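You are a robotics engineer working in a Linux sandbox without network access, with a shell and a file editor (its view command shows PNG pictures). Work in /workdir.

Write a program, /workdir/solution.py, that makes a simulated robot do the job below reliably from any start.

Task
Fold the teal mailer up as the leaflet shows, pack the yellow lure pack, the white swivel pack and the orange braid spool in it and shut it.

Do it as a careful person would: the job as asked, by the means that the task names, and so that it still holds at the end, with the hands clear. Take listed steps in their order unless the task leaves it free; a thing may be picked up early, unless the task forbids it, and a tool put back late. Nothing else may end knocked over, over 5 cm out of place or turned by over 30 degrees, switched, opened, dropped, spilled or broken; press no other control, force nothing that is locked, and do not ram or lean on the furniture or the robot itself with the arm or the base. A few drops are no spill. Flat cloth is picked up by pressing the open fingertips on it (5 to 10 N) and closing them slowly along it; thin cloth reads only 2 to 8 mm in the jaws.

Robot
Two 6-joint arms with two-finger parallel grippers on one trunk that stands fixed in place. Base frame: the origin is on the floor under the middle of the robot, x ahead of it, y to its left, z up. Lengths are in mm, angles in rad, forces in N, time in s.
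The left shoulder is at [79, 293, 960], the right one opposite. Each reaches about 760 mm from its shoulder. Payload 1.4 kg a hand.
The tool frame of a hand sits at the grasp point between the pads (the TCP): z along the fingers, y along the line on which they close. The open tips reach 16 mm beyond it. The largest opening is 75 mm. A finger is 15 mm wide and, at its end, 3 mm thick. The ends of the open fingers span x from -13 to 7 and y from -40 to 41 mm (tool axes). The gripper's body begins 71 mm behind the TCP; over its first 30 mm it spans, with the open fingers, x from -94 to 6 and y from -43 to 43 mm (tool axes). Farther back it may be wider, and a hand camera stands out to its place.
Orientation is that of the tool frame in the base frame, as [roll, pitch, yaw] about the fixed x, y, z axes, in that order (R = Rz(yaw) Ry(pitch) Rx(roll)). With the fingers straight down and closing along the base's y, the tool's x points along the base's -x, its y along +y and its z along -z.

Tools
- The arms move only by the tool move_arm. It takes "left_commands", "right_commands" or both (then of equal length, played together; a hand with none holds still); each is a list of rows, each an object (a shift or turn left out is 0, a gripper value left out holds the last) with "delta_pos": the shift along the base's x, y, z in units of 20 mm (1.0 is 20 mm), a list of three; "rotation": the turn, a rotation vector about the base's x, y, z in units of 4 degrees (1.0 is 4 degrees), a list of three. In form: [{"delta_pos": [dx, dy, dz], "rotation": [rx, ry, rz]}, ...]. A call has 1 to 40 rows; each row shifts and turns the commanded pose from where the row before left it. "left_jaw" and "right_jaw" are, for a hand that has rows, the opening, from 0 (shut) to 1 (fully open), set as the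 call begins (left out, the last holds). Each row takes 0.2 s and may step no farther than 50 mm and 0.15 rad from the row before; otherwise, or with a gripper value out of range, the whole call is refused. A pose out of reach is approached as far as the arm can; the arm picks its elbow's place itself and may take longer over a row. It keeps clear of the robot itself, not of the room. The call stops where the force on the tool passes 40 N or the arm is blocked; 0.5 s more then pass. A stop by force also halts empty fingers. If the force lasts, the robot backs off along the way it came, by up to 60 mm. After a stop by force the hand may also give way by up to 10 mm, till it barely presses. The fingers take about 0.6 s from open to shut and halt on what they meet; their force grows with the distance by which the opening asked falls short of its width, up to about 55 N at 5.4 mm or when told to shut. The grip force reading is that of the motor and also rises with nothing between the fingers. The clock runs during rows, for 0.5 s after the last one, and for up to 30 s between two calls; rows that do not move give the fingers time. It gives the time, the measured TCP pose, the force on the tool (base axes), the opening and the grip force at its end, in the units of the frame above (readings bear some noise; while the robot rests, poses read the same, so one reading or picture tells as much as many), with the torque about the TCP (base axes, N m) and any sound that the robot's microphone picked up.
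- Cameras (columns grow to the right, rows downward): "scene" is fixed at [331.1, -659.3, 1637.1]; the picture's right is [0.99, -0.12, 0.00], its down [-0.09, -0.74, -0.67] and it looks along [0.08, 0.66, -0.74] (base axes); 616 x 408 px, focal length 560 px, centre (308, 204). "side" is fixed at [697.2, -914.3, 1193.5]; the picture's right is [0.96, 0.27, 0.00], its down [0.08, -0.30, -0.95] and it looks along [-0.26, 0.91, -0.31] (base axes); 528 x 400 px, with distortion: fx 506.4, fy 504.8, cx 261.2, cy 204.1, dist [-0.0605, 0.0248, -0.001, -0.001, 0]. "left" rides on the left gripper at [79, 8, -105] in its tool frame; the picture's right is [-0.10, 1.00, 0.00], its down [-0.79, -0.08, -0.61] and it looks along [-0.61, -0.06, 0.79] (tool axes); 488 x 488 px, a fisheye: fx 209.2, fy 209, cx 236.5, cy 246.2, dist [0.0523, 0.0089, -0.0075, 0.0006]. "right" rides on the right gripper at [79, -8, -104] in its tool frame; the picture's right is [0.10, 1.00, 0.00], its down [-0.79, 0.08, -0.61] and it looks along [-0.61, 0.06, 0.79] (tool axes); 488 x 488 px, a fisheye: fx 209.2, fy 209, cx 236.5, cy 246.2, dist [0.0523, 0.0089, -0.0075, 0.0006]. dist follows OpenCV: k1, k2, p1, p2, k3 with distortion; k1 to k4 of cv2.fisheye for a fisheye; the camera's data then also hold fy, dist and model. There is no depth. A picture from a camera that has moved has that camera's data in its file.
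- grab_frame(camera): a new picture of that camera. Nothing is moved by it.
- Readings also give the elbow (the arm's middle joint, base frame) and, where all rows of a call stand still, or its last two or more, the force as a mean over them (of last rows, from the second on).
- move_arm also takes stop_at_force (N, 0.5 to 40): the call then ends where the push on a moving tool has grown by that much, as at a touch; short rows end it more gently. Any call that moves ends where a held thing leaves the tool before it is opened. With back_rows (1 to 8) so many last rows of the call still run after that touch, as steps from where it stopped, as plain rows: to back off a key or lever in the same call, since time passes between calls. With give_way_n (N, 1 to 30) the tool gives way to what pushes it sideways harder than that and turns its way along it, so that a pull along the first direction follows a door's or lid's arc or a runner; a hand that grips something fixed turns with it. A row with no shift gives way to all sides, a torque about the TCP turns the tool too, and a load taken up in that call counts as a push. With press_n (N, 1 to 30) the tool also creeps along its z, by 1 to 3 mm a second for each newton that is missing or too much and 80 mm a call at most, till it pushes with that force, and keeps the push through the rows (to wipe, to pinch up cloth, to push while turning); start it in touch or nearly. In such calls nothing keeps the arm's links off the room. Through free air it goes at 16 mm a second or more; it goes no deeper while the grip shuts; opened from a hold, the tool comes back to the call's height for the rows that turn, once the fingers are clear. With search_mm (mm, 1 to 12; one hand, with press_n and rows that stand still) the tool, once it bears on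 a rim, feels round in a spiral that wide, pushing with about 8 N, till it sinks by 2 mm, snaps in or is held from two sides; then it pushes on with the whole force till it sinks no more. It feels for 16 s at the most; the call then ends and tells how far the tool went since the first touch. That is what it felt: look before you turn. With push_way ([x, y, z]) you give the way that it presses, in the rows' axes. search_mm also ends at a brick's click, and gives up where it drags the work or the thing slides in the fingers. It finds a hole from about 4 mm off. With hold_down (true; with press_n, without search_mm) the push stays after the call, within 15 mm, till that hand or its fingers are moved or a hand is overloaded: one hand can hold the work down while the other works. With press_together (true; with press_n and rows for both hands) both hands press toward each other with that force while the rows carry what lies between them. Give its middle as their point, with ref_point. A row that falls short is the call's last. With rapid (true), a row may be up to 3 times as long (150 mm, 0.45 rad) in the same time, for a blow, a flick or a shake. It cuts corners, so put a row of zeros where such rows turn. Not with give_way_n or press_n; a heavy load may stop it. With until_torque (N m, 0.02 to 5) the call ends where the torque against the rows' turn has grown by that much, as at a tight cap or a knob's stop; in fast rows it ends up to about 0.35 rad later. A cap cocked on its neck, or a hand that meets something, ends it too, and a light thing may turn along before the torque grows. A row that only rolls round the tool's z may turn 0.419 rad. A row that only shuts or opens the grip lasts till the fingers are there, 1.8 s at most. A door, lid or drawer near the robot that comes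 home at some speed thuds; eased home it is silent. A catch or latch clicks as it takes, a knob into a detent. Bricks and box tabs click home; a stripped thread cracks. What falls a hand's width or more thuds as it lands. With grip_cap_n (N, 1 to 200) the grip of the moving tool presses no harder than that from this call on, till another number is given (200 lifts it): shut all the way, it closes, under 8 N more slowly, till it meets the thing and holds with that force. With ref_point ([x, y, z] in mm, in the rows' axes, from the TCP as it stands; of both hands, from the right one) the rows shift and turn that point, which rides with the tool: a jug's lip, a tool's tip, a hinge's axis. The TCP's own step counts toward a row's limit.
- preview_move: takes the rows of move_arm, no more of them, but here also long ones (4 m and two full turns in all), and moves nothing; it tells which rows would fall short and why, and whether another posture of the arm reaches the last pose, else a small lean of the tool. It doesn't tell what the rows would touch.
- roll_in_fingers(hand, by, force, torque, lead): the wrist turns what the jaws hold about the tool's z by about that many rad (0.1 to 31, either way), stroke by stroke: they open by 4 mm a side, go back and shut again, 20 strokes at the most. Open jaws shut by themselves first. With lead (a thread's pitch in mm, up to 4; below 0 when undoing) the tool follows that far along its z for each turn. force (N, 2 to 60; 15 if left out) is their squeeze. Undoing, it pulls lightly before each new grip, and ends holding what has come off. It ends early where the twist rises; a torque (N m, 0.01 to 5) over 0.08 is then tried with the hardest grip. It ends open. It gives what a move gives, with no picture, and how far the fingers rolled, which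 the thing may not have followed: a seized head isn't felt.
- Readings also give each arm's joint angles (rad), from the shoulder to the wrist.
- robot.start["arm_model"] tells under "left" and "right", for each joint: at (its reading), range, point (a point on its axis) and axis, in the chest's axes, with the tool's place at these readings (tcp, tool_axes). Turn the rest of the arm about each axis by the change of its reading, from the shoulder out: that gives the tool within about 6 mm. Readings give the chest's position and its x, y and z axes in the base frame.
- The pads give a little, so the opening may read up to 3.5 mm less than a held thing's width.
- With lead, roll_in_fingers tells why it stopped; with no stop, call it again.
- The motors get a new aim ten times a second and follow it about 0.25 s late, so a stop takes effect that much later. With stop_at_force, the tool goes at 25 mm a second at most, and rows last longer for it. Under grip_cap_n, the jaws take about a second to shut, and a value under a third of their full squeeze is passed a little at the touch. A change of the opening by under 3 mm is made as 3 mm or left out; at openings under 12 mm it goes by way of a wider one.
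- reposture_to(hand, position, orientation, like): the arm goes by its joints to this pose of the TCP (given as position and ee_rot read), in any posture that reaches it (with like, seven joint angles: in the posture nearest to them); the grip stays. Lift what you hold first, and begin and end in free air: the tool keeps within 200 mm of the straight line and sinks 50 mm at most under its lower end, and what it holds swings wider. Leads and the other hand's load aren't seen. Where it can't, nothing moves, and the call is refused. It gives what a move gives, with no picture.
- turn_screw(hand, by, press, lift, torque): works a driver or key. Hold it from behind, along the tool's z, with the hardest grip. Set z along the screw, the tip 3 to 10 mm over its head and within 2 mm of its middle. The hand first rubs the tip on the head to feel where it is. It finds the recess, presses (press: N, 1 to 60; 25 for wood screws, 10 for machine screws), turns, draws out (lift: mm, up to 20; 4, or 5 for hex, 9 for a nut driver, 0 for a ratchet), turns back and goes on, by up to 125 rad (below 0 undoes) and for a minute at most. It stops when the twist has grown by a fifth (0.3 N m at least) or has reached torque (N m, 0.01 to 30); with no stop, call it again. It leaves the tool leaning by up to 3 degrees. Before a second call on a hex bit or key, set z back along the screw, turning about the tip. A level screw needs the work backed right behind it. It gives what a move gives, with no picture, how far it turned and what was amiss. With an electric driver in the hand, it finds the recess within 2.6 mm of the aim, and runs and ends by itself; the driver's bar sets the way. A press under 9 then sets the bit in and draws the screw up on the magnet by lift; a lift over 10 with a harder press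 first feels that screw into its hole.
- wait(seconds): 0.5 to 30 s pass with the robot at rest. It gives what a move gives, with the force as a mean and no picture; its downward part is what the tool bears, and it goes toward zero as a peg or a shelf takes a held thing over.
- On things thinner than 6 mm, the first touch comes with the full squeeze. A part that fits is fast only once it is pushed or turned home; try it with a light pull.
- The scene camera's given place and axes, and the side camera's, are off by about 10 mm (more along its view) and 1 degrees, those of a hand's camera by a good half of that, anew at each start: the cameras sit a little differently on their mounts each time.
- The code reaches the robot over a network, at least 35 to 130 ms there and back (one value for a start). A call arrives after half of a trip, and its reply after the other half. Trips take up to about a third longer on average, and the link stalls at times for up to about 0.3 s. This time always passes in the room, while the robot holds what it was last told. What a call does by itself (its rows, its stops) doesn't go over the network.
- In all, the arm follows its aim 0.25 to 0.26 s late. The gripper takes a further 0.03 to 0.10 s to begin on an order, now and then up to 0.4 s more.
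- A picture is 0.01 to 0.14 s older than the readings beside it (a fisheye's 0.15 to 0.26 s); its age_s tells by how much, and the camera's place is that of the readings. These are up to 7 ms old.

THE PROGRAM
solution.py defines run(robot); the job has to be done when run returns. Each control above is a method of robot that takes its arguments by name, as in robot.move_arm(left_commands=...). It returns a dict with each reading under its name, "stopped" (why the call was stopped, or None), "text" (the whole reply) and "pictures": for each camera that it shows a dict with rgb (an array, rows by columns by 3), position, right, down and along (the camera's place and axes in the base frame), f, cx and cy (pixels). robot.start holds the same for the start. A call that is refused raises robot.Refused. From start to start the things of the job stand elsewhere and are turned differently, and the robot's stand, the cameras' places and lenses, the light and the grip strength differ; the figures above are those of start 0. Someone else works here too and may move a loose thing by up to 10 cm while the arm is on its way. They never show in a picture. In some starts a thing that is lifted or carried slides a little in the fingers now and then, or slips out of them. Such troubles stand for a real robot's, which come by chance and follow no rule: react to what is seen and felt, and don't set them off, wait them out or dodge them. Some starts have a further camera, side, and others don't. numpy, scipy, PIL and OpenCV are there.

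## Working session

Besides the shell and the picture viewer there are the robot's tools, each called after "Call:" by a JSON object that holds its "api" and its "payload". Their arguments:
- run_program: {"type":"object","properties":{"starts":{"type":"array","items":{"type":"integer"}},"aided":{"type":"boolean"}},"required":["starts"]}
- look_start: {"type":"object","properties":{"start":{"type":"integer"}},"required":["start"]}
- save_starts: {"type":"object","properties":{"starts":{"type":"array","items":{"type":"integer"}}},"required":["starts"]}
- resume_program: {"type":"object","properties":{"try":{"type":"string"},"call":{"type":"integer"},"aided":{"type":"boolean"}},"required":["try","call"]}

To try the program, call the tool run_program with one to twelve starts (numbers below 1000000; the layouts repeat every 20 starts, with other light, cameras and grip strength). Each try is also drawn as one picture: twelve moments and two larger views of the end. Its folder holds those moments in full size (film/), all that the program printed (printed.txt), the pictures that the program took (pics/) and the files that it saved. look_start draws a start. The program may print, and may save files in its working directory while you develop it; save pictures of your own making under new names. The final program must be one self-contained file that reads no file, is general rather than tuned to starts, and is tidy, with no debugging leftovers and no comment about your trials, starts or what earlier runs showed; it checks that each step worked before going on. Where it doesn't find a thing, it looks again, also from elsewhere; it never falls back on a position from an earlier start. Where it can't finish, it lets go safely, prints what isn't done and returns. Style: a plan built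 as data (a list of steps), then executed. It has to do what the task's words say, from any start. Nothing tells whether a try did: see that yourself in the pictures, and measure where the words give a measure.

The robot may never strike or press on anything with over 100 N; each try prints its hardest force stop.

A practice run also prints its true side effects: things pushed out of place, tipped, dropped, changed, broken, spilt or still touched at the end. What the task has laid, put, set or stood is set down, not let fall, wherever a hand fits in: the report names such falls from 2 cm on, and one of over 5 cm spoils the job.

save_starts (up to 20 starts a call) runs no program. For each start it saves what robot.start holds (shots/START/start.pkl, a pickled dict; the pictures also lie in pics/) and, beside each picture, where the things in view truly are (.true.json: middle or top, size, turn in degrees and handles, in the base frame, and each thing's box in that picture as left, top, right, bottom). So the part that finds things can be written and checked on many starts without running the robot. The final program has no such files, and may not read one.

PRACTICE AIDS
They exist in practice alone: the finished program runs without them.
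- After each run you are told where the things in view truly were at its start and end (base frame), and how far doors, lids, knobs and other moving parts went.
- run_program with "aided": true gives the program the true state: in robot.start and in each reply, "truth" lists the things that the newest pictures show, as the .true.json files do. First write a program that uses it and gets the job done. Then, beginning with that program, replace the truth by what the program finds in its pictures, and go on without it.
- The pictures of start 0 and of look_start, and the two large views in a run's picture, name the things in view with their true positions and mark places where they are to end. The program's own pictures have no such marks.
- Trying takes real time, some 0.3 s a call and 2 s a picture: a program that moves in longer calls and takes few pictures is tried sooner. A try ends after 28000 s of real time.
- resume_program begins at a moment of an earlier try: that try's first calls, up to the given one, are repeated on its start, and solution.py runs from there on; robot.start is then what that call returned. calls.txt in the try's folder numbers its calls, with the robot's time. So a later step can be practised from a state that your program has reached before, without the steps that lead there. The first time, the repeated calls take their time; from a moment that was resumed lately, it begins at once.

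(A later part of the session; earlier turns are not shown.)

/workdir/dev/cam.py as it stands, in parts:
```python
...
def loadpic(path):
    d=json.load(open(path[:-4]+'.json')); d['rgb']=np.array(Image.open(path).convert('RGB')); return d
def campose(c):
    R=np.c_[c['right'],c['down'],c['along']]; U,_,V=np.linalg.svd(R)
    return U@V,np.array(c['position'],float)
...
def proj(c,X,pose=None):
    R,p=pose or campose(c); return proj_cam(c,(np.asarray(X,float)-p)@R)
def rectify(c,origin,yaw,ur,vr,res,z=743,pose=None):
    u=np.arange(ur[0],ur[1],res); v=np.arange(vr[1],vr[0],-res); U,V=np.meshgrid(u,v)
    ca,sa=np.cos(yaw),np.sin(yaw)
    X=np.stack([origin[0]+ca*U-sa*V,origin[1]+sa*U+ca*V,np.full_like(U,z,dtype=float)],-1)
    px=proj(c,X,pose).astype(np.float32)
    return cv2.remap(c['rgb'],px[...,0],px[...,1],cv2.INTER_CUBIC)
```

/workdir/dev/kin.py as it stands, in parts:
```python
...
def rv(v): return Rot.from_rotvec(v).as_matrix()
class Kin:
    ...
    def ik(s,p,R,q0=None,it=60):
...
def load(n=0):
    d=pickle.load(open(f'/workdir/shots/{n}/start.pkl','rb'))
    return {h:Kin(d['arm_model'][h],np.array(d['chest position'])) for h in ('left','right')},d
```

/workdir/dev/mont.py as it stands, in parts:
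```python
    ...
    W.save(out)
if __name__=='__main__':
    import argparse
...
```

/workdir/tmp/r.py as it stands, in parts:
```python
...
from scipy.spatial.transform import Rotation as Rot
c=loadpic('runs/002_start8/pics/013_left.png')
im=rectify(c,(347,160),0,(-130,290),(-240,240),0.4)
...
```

View /workdir/tmp/a.png

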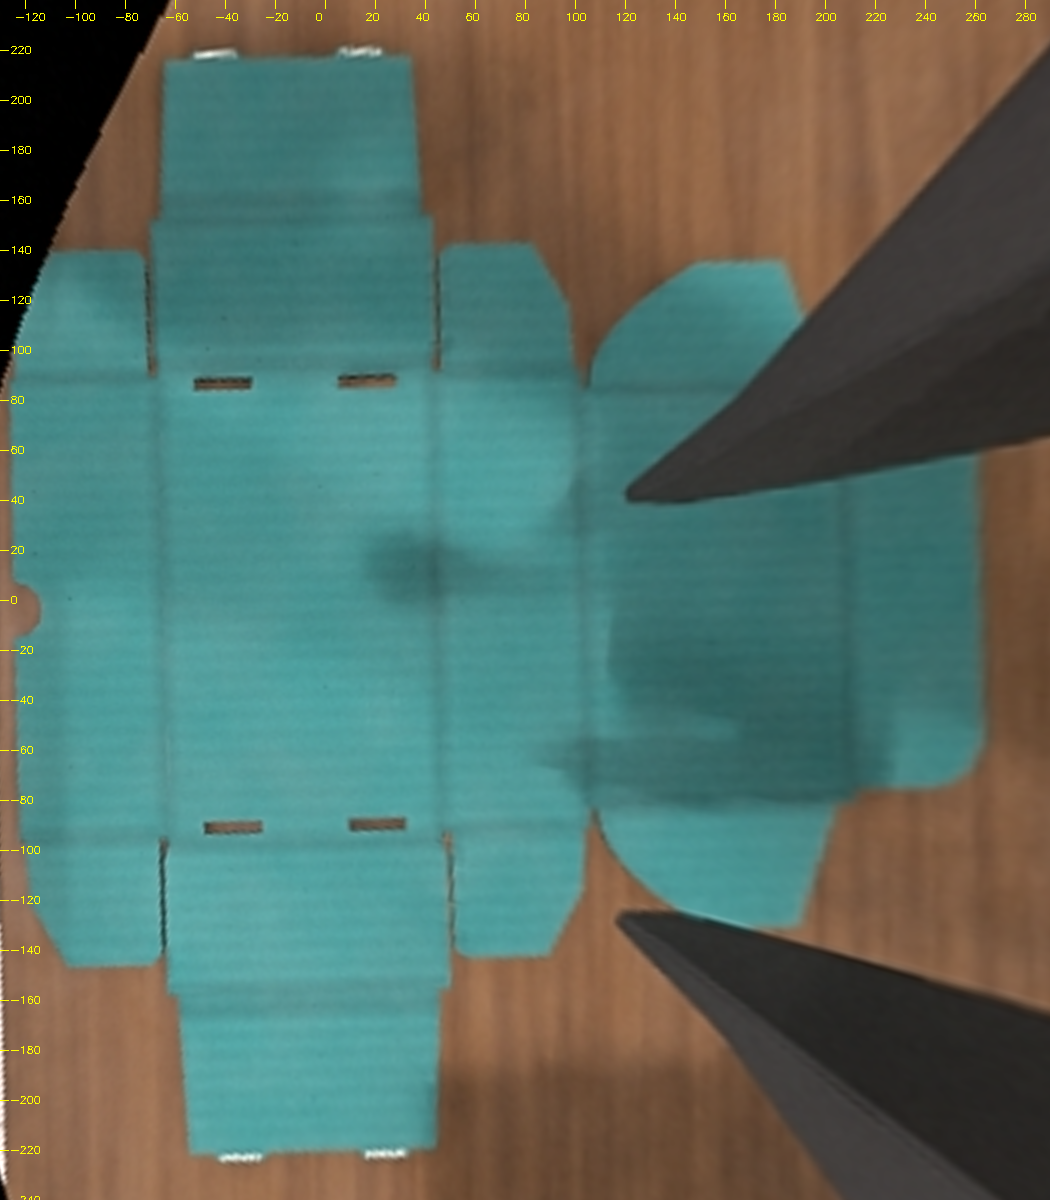

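```bash
cd /workdir; cat > tmp/r2.py <<'E'
import sys; sys.path.insert(0,'dev')
from cam import *
from scipy.optimize import least_squares
from scipy.spatial.transform import Rotation as Rot
from scipy.ndimage import map_coordinates
# half outline (v>0)
H=np.array([(-112,10),(-112,89.7),(-109.5,90),(-109,116),(-95,139.5),(-60,139.5),(-57,137),(-56,93),(-55,93),(-55,151),(-51,151),(-49,215),(49,215),(51,151),(55,151),(55,93),(56,93),(57,137),(60,139.5),(95,139.5),(109,116),(109.5,90),(113,83),(118,100),(132,118),(158,130),(192,130),(207,82),(216,80),(216,76),(252,76),(263,71),(268,60),(268,0)],float)
use=[0,2,3,4,10,11,12,18,19,20,22,23,24,25,26,29,32]
def samples(H):
    P=[];N=[];I=[]
    for sg in (1,-1):
        for i in use:
            a,b=H[i]*[1,sg],H[i+1]*[1,sg]; L=np.linalg.norm(b-a); n=np.array([-(b-a)[1],(b-a)[0]])/L*sg
            for t in np.arange(3,L-2,3):
                p=a+(b-a)*t/L
                if i==11 and 17<abs(p[0])<41: continue
                P.append(p);N.append(n);I.append(i)
    return np.array(P),np.array(N),np.array(I)
def teal(rgb):
    f=rgb.astype(float); return (f[...,1]+f[...,2]-2*f[...,0])/(f.sum(-1)+30)
def fit(c,pose,H):
    P,N,I=samples(H); T=teal(c['rgb']); R,p=pose
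    X=np.c_[P,np.zeros(len(P))]; Nn=np.c_[N,np.zeros(len(P))]
    for rng in (20,10,5,3,3):
        a=proj(c,X,(R,p)); b=proj(c,X+Nn,(R,p)); t=proj(c,X+np.c_[-N[:,1],N[:,0],0*N[:,0]],(R,p))-a
        n=np.c_[t[:,1],-t[:,0]]; n/=np.linalg.norm(n,axis=1)[:,None]; n*=np.sign(((b-a)*n).sum(1))[:,None]
        s=np.arange(-rng,rng+.01,0.25); S=a[:,None]+n[:,None]*s[None,:,None]
        f=lambda S:map_coordinates(T,[S[...,1]-.5,S[...,0]-.5],order=1)
        inn,out=f(S-n[:,None]),f(S+n[:,None]); g=inn-out; g[(out>-0.08)|(inn<0.1)]=0
        k=g.argmax(1); ok=g.max(1)>0.3; e=a+n*s[k][:,None]
        def res(x): return ((proj(c,X[ok],(Rot.from_rotvec(x[:3]).as_matrix()@R,p+x[3:]))-e[ok])*n[ok]).sum(1)
        x=least_squares(res,np.zeros(6),loss='soft_l1',f_scale=.5,x_scale=[.01]*3+[1]*3).x
        r=res(x); R,p=Rot.from_rotvec(x[:3]).as_matrix()@R,p+x[3:]
    return (R,p),r,I[ok]
if __name__=='__main__':
  ims=[]
  for f in ['002_left','005_left','008_left','013_left','000_left']:
    c=loadpic(f'runs/002_start8/pics/{f}.png'); R,p=campose(c); p=p-[347,160,743]
    pose,r,I=fit(c,(R,p),H); print(f,len(r),r.std().round(2),(pose[1]-p).round(1),np.degrees(Rot.from_matrix(pose[0]@R.T).as_rotvec()).round(1))
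    c['cx']-=.5;c['cy']-=.5
    ims.append(rectify(c,(0,0),0,(-130,290),(-240,240),0.25,0,pose))
  im=np.hstack([ims[0][60:960,:1000][:, :],ims[2][60:960,900:]])
  im=np.ascontiguousarray(im)
  for u in range(-120,120,10):
    x=int((u+130)/0.25); cv2.line(im,(x,0),(x,8),(255,255,0),1); cv2.putText(im,str(u),(x-10,20),0,0.35,(255,255,0))
  for u in range(100,290,10):
    x=int((u+130)/0.25)+100; cv2.line(im,(x,0),(x,8),(255,255,0),1); cv2.putText(im,str(u),(x-10,20),0,0.35,(255,255,0))
  for v in range(0,230,10):
    y=int((240-v)/0.25)-60; cv2.line(im,(0,y),(8,y),(255,255,0),1); cv2.putText(im,str(v),(10,y+3),0,0.35,(255,255,0))
  for off in (0,100):
    for q in H:
      if (q[0]<112)==(off==0): cv2.circle(im,(int((q[0]+130)*4)+off,int((240-q[1])*4)-60),2,(255,0,0),-1)
  Image.fromarray(im).save('tmp/a.png')
E
python3 tmp/r2.py
```

```text
002_left 326 0.61 [ 6.   0.7 -3.2] [-0.4  0.1 -1.4]
005_left 244 0.74 [ 4.7  2.2 -3.7] [-0.3  1.5 -1.8]
008_left 186 0.99 [ 7.8  0.4 -3.9] [-0.1 -0.2 -1.6]
013_left 365 0.57 [ 8.6  3.  -5.8] [-0.2 -0.1 -1.4]
000_left 356 0.4 [ 8.6 -0.4 -4.3] [ 0.2 -0.  -1.3]
```

View /workdir/tmp/a.png

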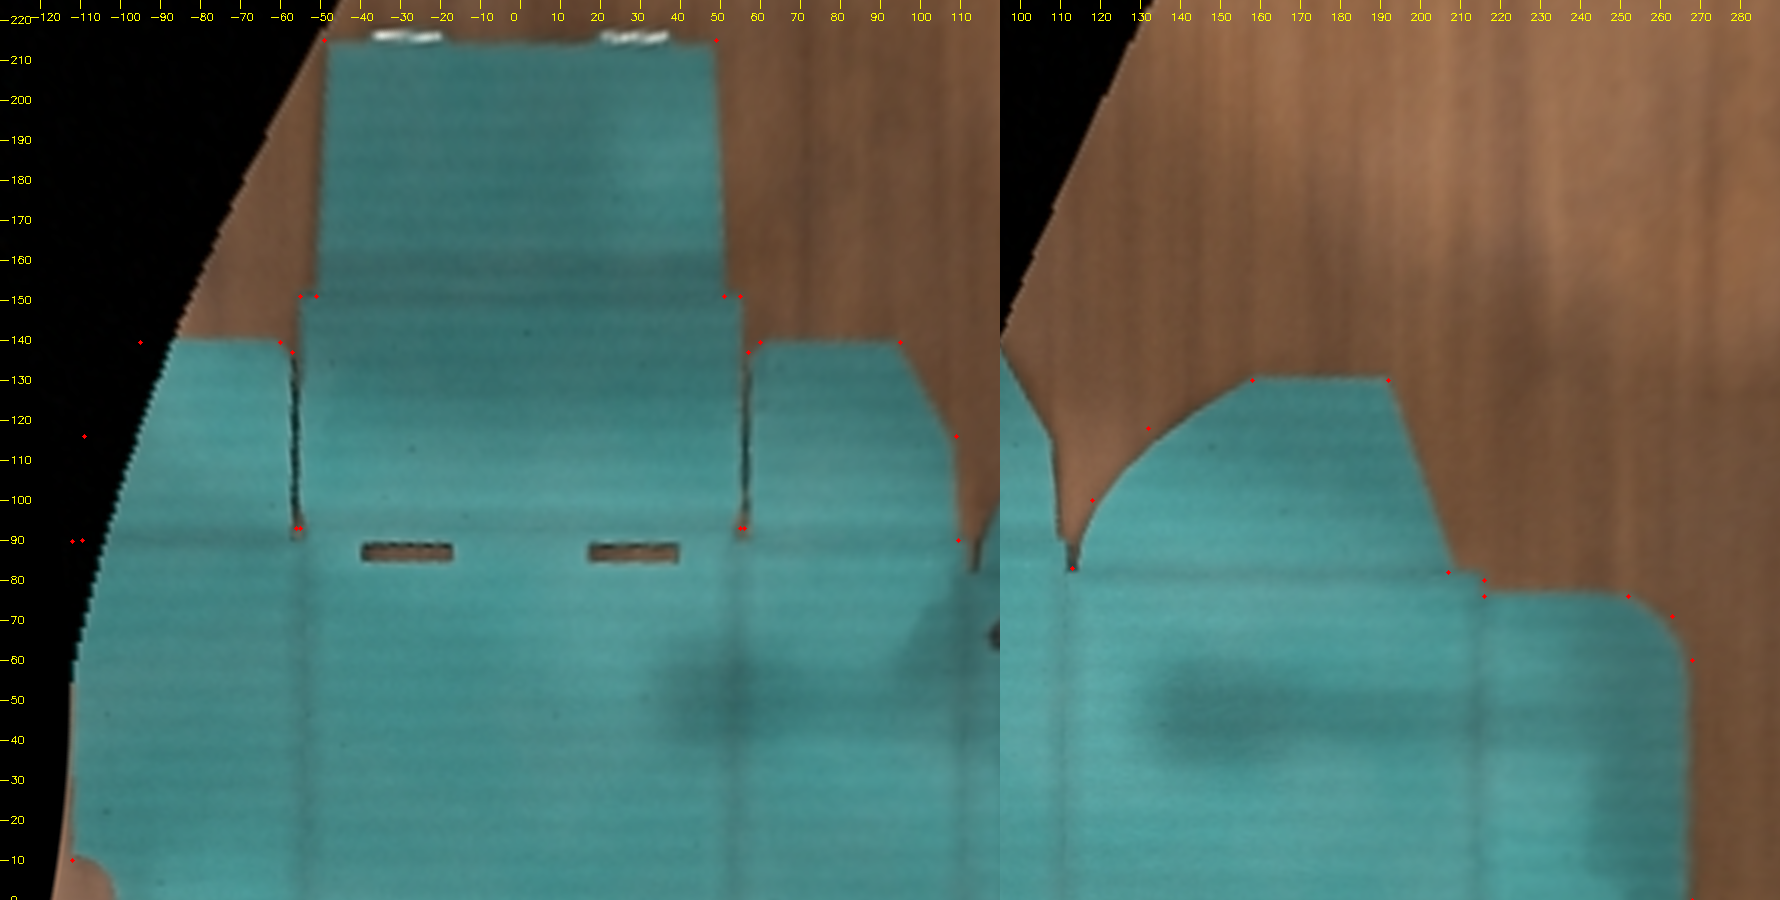

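```bash
cd /workdir; cat > dev/base.py <<'E'
import numpy as np, pickle, sys
from scipy.spatial.transform import Rotation as Rot
from kin import *
from cam import *
def frame(z,x):
    z=np.array(z,float); z/=np.linalg.norm(z); x=np.array(x,float); x=x-z*(x@z); x/=np.linalg.norm(x)
    return np.c_[x,np.cross(z,x),z]
def logR(R): return Rot.from_matrix(R).as_rotvec()
def Rz(a): return rv([0,0,np.radians(a)])
def Ry(a): return rv([0,np.radians(a),0])
def Rx(a): return rv([np.radians(a),0,0])
DOWN=frame([0,0,-1],[-1,0,0])
class Rig:
    def __init__(s,robot):
        s.robot=robot; s.r=robot.start
        s.kin,_=load(0)
        s.cmd={h:s.meas(h) for h in ('left','right')}
    def meas(s,h): return np.array(s.r[h+'_position']), Rot.from_euler('xyz',s.r[h+'_ee_rot']).as_matrix()
    def q(s,h): return np.array(s.r[h+'_joint angles'])[[0,1,3,4,5,6]]
    def go(s,step=30,turn=0.12,jaws={},**tg):
        n=1
        for h,(p,R) in tg.items():
            n=max(n,int(np.ceil(np.linalg.norm(np.array(p)-s.cmd[h][0])/step)),int(np.ceil(np.linalg.norm(logR(R@s.cmd[h][1].T))/turn)))
        kw={h+'_jaw':v for h,v in jaws.items()}
        for h,(p,R) in tg.items():
            dp=(np.array(p)-s.cmd[h][0])/n/20; dr=logR(R@s.cmd[h][1].T)/n/np.radians(4)
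            kw[h+'_commands']=[{'delta_pos':dp.tolist(),'rotation':dr.tolist()}]*n
            s.cmd[h]=(np.array(p,float),R)
        s.r=s.robot.move_arm(**kw)
        if s.r['stopped']: print('STOPPED',s.r['stopped'])
        return s.r
E
cat > solution.py <<'E'
import sys; sys.path.insert(0,'/workdir/dev')
from base import *
def run(robot):
    g=Rig(robot); rng=np.random.default_rng(1); log=[]
    m=[t for t in robot.start['truth'] if t['name']=='teal mailer'][0]; c=np.array(m['centre'])
    park={'left':([300,420,950],DOWN),'right':([300,-350,950],DOWN)}
    g.go(right=park['right'])
    for h in ('left','right'):
        k=0
        while k<26:
            p=c+[rng.uniform(-30,120),rng.uniform(-90,110) if h=='left' else rng.uniform(-150,0),rng.uniform(80,170)]
            base=np.degrees(np.arctan2(p[1]-(300 if h=='left' else -300),p[0]-60))
            R=Rz(base)@Ry(rng.uniform(-40,12))@Rx(rng.uniform(-35,35))@Rz(rng.uniform(-70,70))@DOWN
            q,ep,er=g.kin[h].ik(p,R,g.q(h))
            if ep>.1 or er>.002 or (np.minimum(q-g.kin[h].rng[:,0],g.kin[h].rng[:,1]-q)<.15).any(): continue
            k+=1
            g.go(**{h:(p,R)},jaws={h:[1,1,0.5,0][k%4]}); r0=g.r; g.r=robot.wait(seconds=.6)
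            pic=robot.grab_frame(camera=h)['pictures'][h]
            log.append(dict(h=h,cmd=(p,R),qc=q,r0=r0,r=g.r,pic=pic))
        g.go(**{h:park[h]})
    pickle.dump((m,log),open('log.pkl','wb'))
E
```

```text
(no output)
```

Call:
{"api": "run_program", "payload": {"starts": [8,3], "aided": true}}

```text
start 8: the program ran to its end; ended at 201 s after 159 calls; force stops 1, the hardest at 40 N; side effects: none; picture: runs/003_start8/film.png
truly, at the start (base frame, mm): teal mailer middle [347.0, 160.0, 741.0], turned -90.0 degrees; yellow lure pack middle [494.0, -191.0, 762.0], turned -89.0 degrees; teal mailer inside top [351.0, 160.0, 743.0], turned -90.0 degrees; white swivel pack middle [354.0, -203.0, 761.0], turned -89.0 degrees; orange braid spool middle [426.0, -172.0, 761.0], turned -89.0 degrees; teal mailer right inner wall middle [348.0, -27.0, 741.0], turned to 0.0 degrees (shut 90.0, open 0.0); teal mailer front wall middle [264.0, 160.0, 741.0], turned to 0.0 degrees (shut 90.0, open 0.0); teal mailer right wall top middle [348.0, 5.0, 741.0], turned to 0.0 degrees (shut 90.0, open 0.0); order board middle [426.0, -192.0, 746.0], turned -89.0 degrees; teal mailer right front ear middle [266.0, 46.0, 741.0], turned to -0.0 degrees (shut 90.0, open 0.0); teal mailer right outer wall middle [348.0, 37.0, 741.0], turned to -0.0 degrees (shut 90.0, open 0.0); teal mailer back wall middle [430.0, 160.0, 741.0], turned to -0.0 degrees (shut 90.0, open 0.0); teal mailer left front ear middle [265.0, 273.0, 741.0], turned to -0.0 degrees (shut 90.0, open 0.0); teal mailer left outer wall middle [347.0, 282.0, 741.0], turned to -0.0 degrees (shut 90.0, open 0.0); teal mailer right back ear middle [429.0, 47.0, 741.0], turned to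 0.0 degrees (shut 90.0, open 0.0); teal mailer left wall top middle [346.0, 315.0, 741.0], turned to 0.0 degrees (shut 90.0, open 0.0)
truly, at the end (base frame, mm): teal mailer middle [245.0, 165.0, 742.0], turned -124.0 degrees; yellow lure pack middle [494.0, -191.0, 762.0], turned -89.0 degrees; teal mailer inside top [248.0, 162.0, 743.0], turned -124.0 degrees; white swivel pack middle [354.0, -203.0, 761.0], turned -89.0 degrees; orange braid spool middle [426.0, -172.0, 761.0], turned -89.0 degrees; order board middle [426.0, -192.0, 746.0], turned -89.0 degrees; teal mailer right lid wing middle [324.0, -13.0, 742.0], turned to 0.7 degrees (shut 90.0, open 0.0); teal mailer tuck flap middle [446.0, 29.0, 742.0], turned to -0.0 degrees (shut 90.0, open 0.0); teal mailer left inner wall middle [350.0, 319.0, 742.0], turned to 0.1 degrees (shut 90.0, open 0.0); teal mailer left front ear middle [241.0, 305.0, 742.0], turned to 0.2 degrees (shut 90.0, open 0.0); teal mailer left wall top middle [332.0, 293.0, 742.0], turned to -0.0 degrees (shut 90.0, open 0.0); teal mailer left outer wall middle [314.0, 266.0, 742.0], turned to 0.1 degrees (shut 90.0, open 0.0); teal mailer lid middle [381.0, 72.0, 742.0], turned to 0.1 degrees (shut 90.0, open 0.0); teal mailer right back ear middle [249.0, 25.0, 742.0], turned to 0.6 degrees (shut 90.0, open 0.0); teal mailer left back ear middle [377.0, 213.0, 742.0], turned to 0.9 degrees (shut 90.0, open 0.0); teal mailer back wall middle [314.0, 118.0, 742.0], turned to -0.1 degrees (shut 90.0, open 0.0)
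truly, parts that move: teal mailer right inner wall turns from 90 (shut) to 0 (open) degrees: 0 at the start, 0 to 0 on the way, 0 at the end; teal mailer front wall turns from 90 (shut) to 0 (open) degrees: 0 at the start, 0 to 0 on the way, 0 at the end; teal mailer right wall top turns from 90 (shut) to 0 (open) degrees: 0 at the start, 0 to 0 on the way, 0 at the end; teal mailer right front ear turns from 90 (shut) to 0 (open) degrees: -0 at the start, -0 to -0 on the way, -0 at the end; teal mailer right outer wall turns from 90 (shut) to 0 (open) degrees: -0 at the start, -0 to -0 on the way, -0 at the end; teal mailer back wall turns from 90 (shut) to 0 (open) degrees: -0 at the start, -0.1 to 0.1 on the way, -0.1 at the end; teal mailer left front ear turns from 90 (shut) to 0 (open) degrees: -0 at the start, -0 to 0.2 on the way, 0.2 at the end; teal mailer left outer wall turns from 90 (shut) to 0 (open) degrees: -0 at the start, -0 to 0.7 on the way, 0.1 at the end
STOPPED stopped in row 3 (right hand): the force on the tool passed its limit at 40 N (the readings are from after the stop); the commanded pose is now the measured one

start 3: the program ran to its end; ended at 190 s after 159 calls; force stops 0; side effects: none; picture: runs/003_start3/film.png
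truly, at the start (base frame, mm): teal mailer middle [395.0, 191.0, 741.0], turned -107.0 degrees; yellow lure pack middle [460.0, -189.0, 762.0], turned -89.0 degrees; teal mailer inside top [399.0, 189.0, 743.0], turned -107.0 degrees; white swivel pack middle [320.0, -201.0, 761.0], turned -89.0 degrees; orange braid spool middle [391.0, -170.0, 761.0], turned -89.0 degrees; order board middle [392.0, -190.0, 746.0], turned -89.0 degrees; teal mailer front wall middle [316.0, 215.0, 741.0], turned to 0.0 degrees (shut 90.0, open 0.0); teal mailer right front ear middle [284.0, 106.0, 741.0], turned to -0.0 degrees (shut 90.0, open 0.0); teal mailer right outer wall middle [360.0, 73.0, 741.0], turned to -0.0 degrees (shut 90.0, open 0.0); teal mailer left front ear middle [351.0, 323.0, 741.0], turned to -0.0 degrees (shut 90.0, open 0.0); teal mailer back wall middle [475.0, 166.0, 741.0], turned to -0.0 degrees (shut 90.0, open 0.0); teal mailer left outer wall middle [431.0, 308.0, 741.0], turned to -0.0 degrees (shut 90.0, open 0.0); teal mailer right wall top middle [350.0, 42.0, 741.0], turned to 0.0 degrees (shut 90.0, open 0.0); teal mailer right back ear middle [440.0, 58.0, 741.0], turned to 0.0 degrees (shut 90.0, open 0.0); teal mailer left wall top middle [441.0, 339.0, 741.0], turned to 0.0 degrees (shut 90.0, open 0.0); teal mailer left back ear middle [507.0, 275.0, 741.0], turned to 0.0 degrees (shut 90.0, open 0.0)
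truly, at the end (base frame, mm): teal mailer middle [395.0, 191.0, 741.0], turned -107.0 degrees; yellow lure pack middle [460.0, -189.0, 762.0], turned -89.0 degrees; teal mailer inside top [399.0, 189.0, 743.0], turned -107.0 degrees; white swivel pack middle [320.0, -201.0, 761.0], turned -89.0 degrees; orange braid spool middle [391.0, -170.0, 761.0], turned -89.0 degrees; teal mailer right back ear middle [440.0, 58.0, 741.0], turned to 0.0 degrees (shut 90.0, open 0.0); teal mailer right lid wing middle [523.0, 44.0, 741.0], turned to 0.0 degrees (shut 90.0, open 0.0); teal mailer back wall middle [475.0, 166.0, 741.0], turned to -0.0 degrees (shut 90.0, open 0.0); teal mailer right outer wall middle [360.0, 73.0, 741.0], turned to -0.0 degrees (shut 90.0, open 0.0); teal mailer right wall top middle [350.0, 42.0, 741.0], turned to 0.0 degrees (shut 90.0, open 0.0); teal mailer lid middle [553.0, 143.0, 741.0], turned to -0.0 degrees (shut 90.0, open 0.0); teal mailer right inner wall middle [341.0, 12.0, 741.0], turned to 0.0 degrees (shut 90.0, open 0.0); teal mailer tuck flap middle [627.0, 120.0, 741.0], turned to -0.0 degrees (shut 90.0, open 0.0); teal mailer right front ear middle [284.0, 106.0, 741.0], turned to -0.0 degrees (shut 90.0, open 0.0); teal mailer left front ear middle [351.0, 323.0, 741.0], turned to -0.0 degrees (shut 90.0, open 0.0); teal mailer front wall middle [316.0, 215.0, 741.0], turned to 0.0 degrees (shut 90.0, open 0.0)
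truly, parts that move: teal mailer front wall turns from 90 (shut) to 0 (open) degrees: 0 at the start, 0 to 0 on the way, 0 at the end; teal mailer right front ear turns from 90 (shut) to 0 (open) degrees: -0 at the start, -0 to -0 on the way, -0 at the end; teal mailer right outer wall turns from 90 (shut) to 0 (open) degrees: -0 at the start, -0 to -0 on the way, -0 at the end; teal mailer left front ear turns from 90 (shut) to 0 (open) degrees: -0 at the start, -0 to -0 on the way, -0 at the end; teal mailer back wall turns from 90 (shut) to 0 (open) degrees: -0 at the start, -0 to -0 on the way, -0 at the end; teal mailer left outer wall turns from 90 (shut) to 0 (open) degrees: -0 at the start, -0 to -0 on the way, -0 at the end; teal mailer right wall top turns from 90 (shut) to 0 (open) degrees: 0 at the start, 0 to 0 on the way, 0 at the end; teal mailer right back ear turns from 90 (shut) to 0 (open) degrees: 0 at the start, 0 to 0 on the way, 0 at the end
```

```bash
cd /workdir; cat > tmp/an.py <<'E'
import sys; sys.path.insert(0,'dev'); sys.path.insert(0,'tmp')
from base import *
np.set_printoptions(precision=3,suppress=True,linewidth=200)
K,_=load(0)
for run in ('003_start8','003_start3'):
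    m,log=pickle.load(open(f'runs/{run}/log.pkl','rb'))
    for h in ('left','right'):
        D=[];T=[];E=[];bad=False
        for i,l in enumerate(log):
            if l['h']!=h: continue
            r=l['r']
            if l['r0']['stopped']: print(run,i,'stop',l['cmd'][0],r[h+'_position'],r[h+'_joint angles'],'prev',log[i-1]['r'][h+'_position'],log[i-1]['r'][h+'_joint angles'],l['qc']); bad=True
            if bad: continue
            q=np.array(r[h+'_joint angles'])[[0,1,3,4,5,6]]
            p,R,P,A=K[h].fk(q,True); Rm=Rot.from_euler('xyz',r[h+'_ee_rot']).as_matrix()
            E.append(np.r_[p-r[h+'_position'],np.degrees(logR(R@Rm.T))])
            J=np.vstack([np.cross(A,p-P).T/1000,A.T]); tau=J.T@np.r_[r[h+'_mean force'],r[h+'_torque']]
            D.append(l['qc']-q);T.append(tau)
        D=np.array(D);T=np.array(T)
        print(run,h,len(D),'fk err',np.mean(E,0),np.std(E,0))
        print(' dq mean',D.mean(0),'std',D.std(0),'max',abs(D).max(0))
        print(' kp',-(T*D).sum(0)/(D*D).sum(0),'corr',np.array([np.corrcoef(D[:,j],T[:,j])[0,1] for j in range(6)]))
E
python3 tmp/an.py
```

```text
003_start8 left 26 fk err [-0.075  0.077  0.178  0.005  0.008  0.001] [0.201 0.263 0.247 0.048 0.056 0.065]
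 dq mean [-0.     0.008 -0.006  0.001 -0.004 -0.   ] std [0.004 0.015 0.014 0.014 0.014 0.01 ] max [0.01  0.024 0.024 0.026 0.02  0.016]
 kp [ 13.317  -6.947  38.047 -14.151   0.7     2.674] corr [-0.385  0.467 -0.923  0.431 -0.085 -0.501]
003_start8 41 stop [358.57   92.548 871.167] [523.1, 222.6, 791.2] [0.703, 1.511, 0.0, 0.473, 0.119, 1.03, 0.347] prev [528.4, 224.1, 796.7] [0.705, 1.585, 0.0, 0.295, 0.218, 1.037, 0.305] [ 0.968  0.895  0.962  1.043  1.674 -0.139]
003_start8 right 15 fk err [ 0.001 -0.047  0.216  0.027 -0.005 -0.009] [0.317 0.225 0.313 0.057 0.071 0.051]
 dq mean [ 0.059 -0.215  0.13   0.467  0.043 -0.538] std [0.195 0.326 0.572 0.745 0.51  0.592] max [0.46  0.776 1.295 2.041 1.203 1.358]
 kp [-0.288 -1.298  0.173  0.221  0.175  0.021] corr [ 0.281  0.494 -0.115 -0.301 -0.628  0.083]
003_start3 left 26 fk err [-0.128  0.008  0.17   0.006  0.01  -0.014] [0.223 0.274 0.27  0.052 0.074 0.057]
 dq mean [ 0.003  0.003 -0.004 -0.001  0.002  0.003] std [0.005 0.02  0.015 0.013 0.01  0.012] max [0.015 0.034 0.034 0.022 0.019 0.019]
 kp [  9.827  -7.484  43.126 -21.749   0.421   1.447] corr [-0.329  0.529 -0.854  0.53  -0.06  -0.222]
003_start3 right 26 fk err [ 0.014 -0.058  0.058 -0.012  0.019 -0.003] [0.287 0.335 0.419 0.078 0.061 0.054]
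 dq mean [ 0.14  -0.074  0.157 -0.083  0.2   -1.165] std [0.136 0.153 0.402 0.414 0.348 0.829] max [0.46  0.419 0.896 1.054 1.147 2.631]
 kp [ 0.302 -0.688 -0.112  0.346 -0.064  0.006] corr [-0.078  0.301  0.126 -0.259 -0.013 -0.134]
```

```bash
cd /workdir; cat > tmp/an2.py <<'E'
import sys; sys.path.insert(0,'dev'); sys.path.insert(0,'tmp')
from base import *
np.set_printoptions(precision=2,suppress=True,linewidth=200)
K,_=load(0)
m,log=pickle.load(open(f'runs/003_start3/log.pkl','rb'))
h='right'
for l in log[26:33]:
    r=l['r']; q=np.array(r[h+'_joint angles'])[[0,1,3,4,5,6]]
    print(l['cmd'][0],r[h+'_position'],l['qc'],q,[ (k,v) for k,v in l['r0'].items() if 'short' in k or 'note' in k])
print(log[27]['r0']['text'])
E
python3 tmp/an2.py
```

```text
[384.14  74.38 871.58] [385.0, 73.1, 877.9] [ 0.76  0.81  1.14  0.88  1.18 -0.36] [ 0.76  0.78  1.16  0.87  1.2  -0.34] []
[370.08  69.02 881.72] [368.8, 71.7, 891.1] [ 1.09  0.93  0.99  1.15  2.02 -0.87] [ 1.09  0.9   0.98  1.15  2.   -0.86] []
[371.9   67.23 838.26] [370.5, 64.2, 829.4] [ 0.97  0.81  1.27  0.86  1.65 -1.01] [ 0.98  0.83  1.27  0.86  1.67 -1.  ] []
[382.72  95.04 829.42] [379.4, 99.2, 838.2] [0.93 1.13 0.68 1.19 1.87 0.63] [0.94 1.11 0.68 1.2  1.86 0.62] []
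[408.25  55.66 887.69] [410.6, 55.6, 876.8] [0.67 1.02 0.7  1.33 1.43 1.02] [0.68 1.06 0.66 1.34 1.44 1.  ] []
[504.02 134.35 831.5 ] [505.4, 135.8, 847.7] [0.72 1.11 0.84 0.6  1.58 0.95] [0.72 1.09 0.82 0.63 1.57 0.96] []
[465.55 144.93 835.74] [494.3, 136.9, 839.9] [ 1.05  1.2   0.81  0.57  2.23 -0.92] [0.79 1.35 0.28 0.99 1.71 0.57] []
t: 108.0
left_position: [298.3, 418.9, 941.8]
left_ee_rot: [-3.122, -0.021, -3.133]
left_ft_force: [0.2, -0.3, -1.4]
left_torque: [0.0, -0.02, 0.07]
left_gripper_width: 38.1
left_grasp_force: 0.1
left_joint angles: [-0.407, 0.168, 0.0, 1.799, 1.203, 1.56, -0.396]
left_elbow: [119.0, 325.0, 1219.8]
right_position: [365.9, 71.8, 889.4]
right_ee_rot: [-2.782, -0.236, -1.274]
right_ft_force: [-0.4, -0.1, 0.3]
right_torque: [0.02, 0.05, -0.02]
right_gripper_width: 38.1
right_grasp_force: 0.1
right_joint angles: [1.086, 0.904, 0.0, 0.983, 1.154, 1.986, -0.846]
right_elbow: [166.1, -98.9, 1122.9]
right joints allow a turn about the tool's z of: [2.967, -1.047]
chest position: [0.0, -0.1, 959.9]
chest axes: [[1.0, 0.0, 0.0], [0.0, 1.0, 0.0], [0.0, 0.0, 1.0]]
```

```bash
cd /workdir; cat >> tmp/an2.py <<'E'
print('-----')
for l in log[26:]:
    print(l['r0']['stopped'], [x for x in l['r0']['text'].split('\n') if not x.startswith(('left_','right_','chest','right joints'))])
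E
python3 tmp/an2.py | sed -n '/-----/,$p' | cut -c1-500
```

```text
-----
None ['t: 104.0']
None ['t: 108.0']
None ['t: 110.6']
None ['t: 115.4']
None ['t: 118.8']
None ['t: 121.8']
None ['t: 124.8', 'right hand out of reach, approached as far as the arm can: row 5 (row 5: the arm is stretched; short by 2.0 mm and 0.052 rad)']
None ['t: 128.8']
None ['t: 132.2', 'right hand out of reach, approached as far as the arm can: row 7 (row 7: joint 6 at its end (1 is at the shoulder); short by 9.0 mm and 0.087 rad)']
None ['t: 136.1']
None ['t: 141.3', 'right hand out of reach, approached as far as the arm can: row 16 (row 16: the arm is stretched; short by 4.0 mm and 0.087 rad)']
None ['t: 144.7']
None ['t: 147.9', "right hand out of reach, approached as far as the arm can: row 6 (row 6: the arm can't take that pose from this posture; short by 3.0 mm and 0.052 rad)"]
None ['t: 150.7', "right hand out of reach, approached as far as the arm can: row 1 (row 1: the arm can't take that pose from this posture; short by 9.0 mm and 0.087 rad)"]
None ['t: 154.0', "right hand out of reach, approached as far as the arm can: row 7 (row 7: the arm can't take that pose from this posture; short by 4.0 mm and 0.105 rad)"]
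None ['t: 158.2']
None ['t: 162.0']
None ['t: 165.4']
None ['t: 168.0', 'right hand out of reach, approached as far as the arm can: row 3 (row 3: joint 4 at its end (1 is at the shoulder); short by 6.0 mm and 0.052 rad)']
None ['t: 170.7', 'right hand out of reach, approached as far as the arm can: row 1 (row 1: joint 4 at its end (1 is at the shoulder); short by 9.0 mm and 0.052 rad)']
None ['t: 174.5', 'right hand out of reach, approached as far as the arm can: row 9 (row 9: joint 6 at its end (1 is at the shoulder); short by 6.0 mm and 0.105 rad)']
None ['t: 177.2', 'right hand out of reach, approached as far as the arm can: row 1 (row 1: joint 6 at its end (1 is at the shoulder); short by 18.0 mm and 0.07 rad)']
None ['t: 179.8', "right hand out of reach, approached as far as the arm can: row 3 (row 3: the arm can't take that pose from this posture; short by 14.0 mm and 0.105 rad)"]
None ['t: 182.3', 'right hand out of reach, approached as far as the arm can: row 2 (row 2: joint 6 at its end (1 is at the shoulder); short by 4.0 mm and 0.052 rad)']
None ['t: 184.9', "right hand out of reach, approached as far as the arm can: row 2 (row 2: the arm can't take that pose from this posture; short by 6.0 mm and 0.052 rad)"]
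None ['t: 187.5', 'right hand out of reach, approached as far as the arm can: row 3 (row 3: joint 6 at its end (1 is at the shoulder); short by 8.0 mm and 0.105 rad)']
```

```bash
cd /workdir; python3 - <<'E'
import re
s=open('tmp/r2.py').read()
a=s.index('H=np.array'); b=s.index('def samples')
s=s[:a]+'''H=np.array([(-112,10),(-112,89.7),(-109.5,90),(-108,116),(-94.5,140),(-60,140),(-57.5,137),(-57,93),(-55.3,93),(-55.3,151.3),(-51,151.3),(-48.7,214.5),(48.7,214.5),(51,151.3),(55.3,151.3),(55.3,93),(57,93),(57.5,137),(60,140),(94.5,140),(108,116),(109.5,90),(114,82),(119,99),(134,116),(158,130.7),(192,130.7),(208.7,82),(216,82),(216,77),(252,77),(263,72),(267.5,61),(267.5,0)],float)
use=[0,2,3,4,10,11,12,18,19,20,24,25,26,29,32]
'''+s[b:]
open('tmp/r2.py','w').write(s)
E
cat > tmp/an3.py <<'E'
import sys; sys.path.insert(0,'dev'); sys.path.insert(0,'tmp')
from base import *
from r2 import fit,H
from scipy.optimize import least_squares
np.set_printoptions(precision=2,suppress=True,linewidth=200)
K,_=load(0); out={}
for run in ('003_start8','003_start3'):
    m,log=pickle.load(open(f'runs/{run}/log.pkl','rb'))
    B=Rz(m['yaw']+90); o=np.array(m['centre'][:2]+[743.])
    for h in ('left','right'):
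        L=[]
        for i,l in enumerate(log):
            if l['h']!=h: continue
            if l['r0']['stopped']: break
            c=l['pic']; R,p=campose(c)
            try: pose,r,I=fit(c,(B.T@R,B.T@(p-o)),H)
            except Exception as e: continue
            Rt,pt=B@pose[0],B@pose[1]+o
            if len(r)>150 and r.std()<0.6:
                rr=l['r']; q=np.array(rr[h+'_joint angles'])[[0,1,3,4,5,6]]
                L.append(dict(q=q,qc=l['qc'],Rt=Rt,pt=pt,R=R,p=p,Rm=Rot.from_euler('xyz',rr[h+'_ee_rot']).as_matrix(),pm=np.array(rr[h+'_position']),n=len(r),s=r.std()))
        out[run,h]=L
        e=np.array([np.r_[l['pt']-l['p'],np.degrees(logR(l['Rt']@l['R'].T))] for l in L])
        print(run,h,len(L),e.mean(0),e.std(0),np.mean([l['s'] for l in L]))
pickle.dump(out,open('tmp/cal.pkl','wb'))
E
python3 tmp/an3.py
cat > tmp/an4.py <<'E'
import sys; sys.path.insert(0,'dev'); sys.path.insert(0,'tmp')
from base import *
from scipy.optimize import least_squares
np.set_printoptions(precision=2,suppress=True,linewidth=200)
K,_=load(0); out=pickle.load(open('tmp/cal.pkl','rb'))
def grav(k,q):
    p,R,P,A=k.fk(q,True)
    ms=[(1.5,(P[1]+P[2])/2,1),(1.0,(P[2]+P[3])/2,2),(.45,(P[3]+P[4])/2,3),(.4,P[5],4),(.7,p+R@[-44,0,-95],5)]
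    return np.array([sum(m*9.81*A[j]@np.cross(c-P[j],[0,0,-1])/1000 for m,c,l in ms if l>=j) for j in range(6)])
for key,L in out.items():
    k=K[key[1]]
    for l in L:
        p,R,P,A=k.fk(l['q'],True); l['J']=np.vstack([np.cross(A,l['p']-P).T,A.T]); l['g']=grav(k,l['q'])
        l['e']=np.r_[l['pt']-l['p'],logR(l['Rt']@l['R'].T)]
    W=np.array([1,1,1,200,200,200])
    for name,fs in (('off',[]),('off+g',['g']),('off+g+sg',['g','s']),('off+g+sg+dir',['g','s','d'])):
        A=[];b=[]
        for l in L:
            cols=[l['J'],np.block([[l['Rm'],np.zeros((3,3))],[np.zeros((3,3)),l['Rm']]])*[1e3,1e3,1e3,1,1,1],np.r_[np.eye(3)*1e3,np.zeros((3,3))]*0.1]
            if 'g' in fs: cols.append(l['J']*l['g']*[0,.1,.1,1,1,0])
            if 's' in fs: cols.append(l['J']*np.tanh(l['g']/.05)*[0,0,0,1,1,1])
            if 'd' in fs: cols.append(l['J']*np.clip((l['qc']-l['q'])/.01,-1,1))
            A.append(np.hstack(cols)*W[:,None]); b.append(l['e']*W)
        A=np.vstack(A);b=np.concatenate(b)
        x=np.linalg.solve(A.T@A+np.eye(A.shape[1])*(.5/.02)**2,A.T@b); r=(b-A@x).reshape(-1,6)/W
        print(key,name,r[:,:3].std(0),np.degrees(r[:,3:]).std(0))
    print('   off',x[:6]*1e3,'cam',x[6:12]*1e3,'\n   g',x[15:21]*1e3,'s',x[21:27]*1e3,'d',x[27:]*1e3)
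E
python3 tmp/an4.py
```

```text
003_start8 left 26 [ 6.81 -0.21 -3.25  0.1  -0.1  -1.34] [1.44 4.07 2.03 0.51 0.47 0.23] 0.2851619548169632
003_start8 right 12 [-1.34 -3.22 -5.3  -1.65 -3.03  4.37] [10.74 11.53  6.72  2.69  1.72  1.31] 0.33260027776066614
003_start3 left 26 [-3.26  6.39  2.65  3.02  0.72 -3.3 ] [7.19 4.71 6.36 0.9  0.7  0.74] 0.2762444213640105
003_start3 right 25 [-6.87 -3.44  8.39 -0.03 -0.55  0.63] [3.48 3.49 2.43 0.39 0.43 0.32] 0.2750482486722612
('003_start8', 'left') off [0.83 0.74 0.6 ] [0.17 0.19 0.2 ]
('003_start8', 'left') off+g [0.7  0.74 0.48] [0.15 0.09 0.2 ]
('003_start8', 'left') off+g+sg [0.63 0.72 0.47] [0.14 0.1  0.2 ]
('003_start8', 'left') off+g+sg+dir [0.47 0.58 0.43] [0.12 0.09 0.12]
   off [ -0.32 -12.76  -1.8    1.19  -6.15 -12.75] cam [-7.53 -1.    3.93  0.44 -7.06 12.79] 
   g [  0.     9.14  18.49   5.89 -12.68   0.  ] s [ 0.   0.   0.   1.3  1.9 -3.4] d [-5.5  -1.49 -0.56 -0.35 -1.47 -1.92]
('003_start8', 'right') off [0.98 0.74 0.83] [0.14 0.15 0.26]
('003_start8', 'right') off+g [0.95 0.83 0.84] [0.12 0.1  0.23]
('003_start8', 'right') off+g+sg [0.96 0.84 0.83] [0.11 0.09 0.23]
('003_start8', 'right') off+g+sg+dir [0.7  0.57 0.71] [0.08 0.06 0.2 ]
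   off [ -3.12   8.87 -16.43  -9.25  13.61 -55.03] cam [ 11.28  -9.03  -4.89   1.25  -9.5  -57.64] 
   g [ 0.    0.14  4.16 12.84 -3.42  0.  ] s [ 0.    0.    0.    0.17  4.12 -0.73] d [-2.42 -1.39 -2.85 -0.84 -0.34 -0.35]
('003_start3', 'left') off [0.79 0.93 0.62] [0.19 0.18 0.17]
('003_start3', 'left') off+g [0.67 0.87 0.51] [0.15 0.1  0.17]
('003_start3', 'left') off+g+sg [0.63 0.85 0.51] [0.14 0.1  0.17]
('003_start3', 'left') off+g+sg+dir [0.45 0.51 0.36] [0.12 0.1  0.09]
   off [ 10.89 -12.39  -3.53  18.74  37.35 -31.97] cam [ 6.38  8.41 -5.4   2.1   6.31 30.26] 
   g [ 0.    8.71 18.01  5.35 -6.46  0.  ] s [ 0.    0.    0.    1.65  2.51 -2.09] d [-5.49 -1.89 -0.8  -1.   -0.66 -1.32]
('003_start3', 'right') off [1.04 1.09 0.86] [0.17 0.09 0.24]
('003_start3', 'right') off+g [1.02 1.05 0.8 ] [0.17 0.1  0.24]
('003_start3', 'right') off+g+sg [1.02 1.05 0.81] [0.18 0.11 0.24]
('003_start3', 'right') off+g+sg+dir [0.98 1.03 0.8 ] [0.16 0.1  0.24]
   off [ -2.82  -4.82  13.66 -18.35  -0.44  -4.16] cam [  2.87  -2.76 -13.32  12.75   4.8  -10.94] 
   g [ 0.    0.23 26.15 -0.57  9.83  0.  ] s [  0.     0.     0.   -17.55  -0.56   0.43] d [-1.49  0.1  -0.25  0.72 -0.76  0.75]
```

```bash
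cd /workdir; cat > solution.py <<'E'
import sys; sys.path.insert(0,'/workdir/dev')
from base import *
def run(robot):
    g=Rig(robot); rng=np.random.default_rng(1); log=[]
    K={h:Kin(robot.start['arm_model'][h],np.array([0,0,960.])) for h in g.cmd}
    qc={h:K[h].at.copy() for h in K}
    for h in K: g.cmd[h]=K[h].fk(qc[h])
    def jmove(tg,n):
        kw={}
        for h in tg:
            rows=[]
            for i in range(1,n+1):
                p,R=K[h].fk(qc[h]+(tg[h]-qc[h])*i/n)
                rows.append({'delta_pos':((p-g.cmd[h][0])/20).tolist(),'rotation':(logR(R@g.cmd[h][1].T)/np.radians(4)).tolist()}); g.cmd[h]=(p,R)
            kw[h+'_commands']=rows; qc[h]=tg[h].copy()
        g.r=robot.move_arm(**kw)
        log.append(dict(qc={h:qc[h].copy() for h in K},q={h:g.q(h) for h in K},r={k:v for k,v in g.r.items() if k!='pictures'},n=n))
    for P in ([[330,200,850],[330,-200,850]],[[450,130,840],[450,-130,840]],[[260,330,840],[260,-330,840]]):
        q0={h:K[h].ik(np.array(p,float),DOWN)[0] for h,p in zip(('left','right'),P)}
        jmove(q0,14)
        for a in list(np.arange(1,7)*.01)+list(np.arange(5,-7,-1)*.01)+list(np.arange(-5,1)*.01):
            jmove({h:q0[h]+a*np.array([.5,-1,1,1,1,1]) for h in K},1)
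        for i in range(3): jmove(dict(qc),10)
        for i in range(12):
            jmove({h:q0[h]+rng.uniform(-.06,.06,6) for h in K},int(rng.choice([2,6])))
    pickle.dump(log,open('log.pkl','wb'))
E
```

```text
(no output)
```

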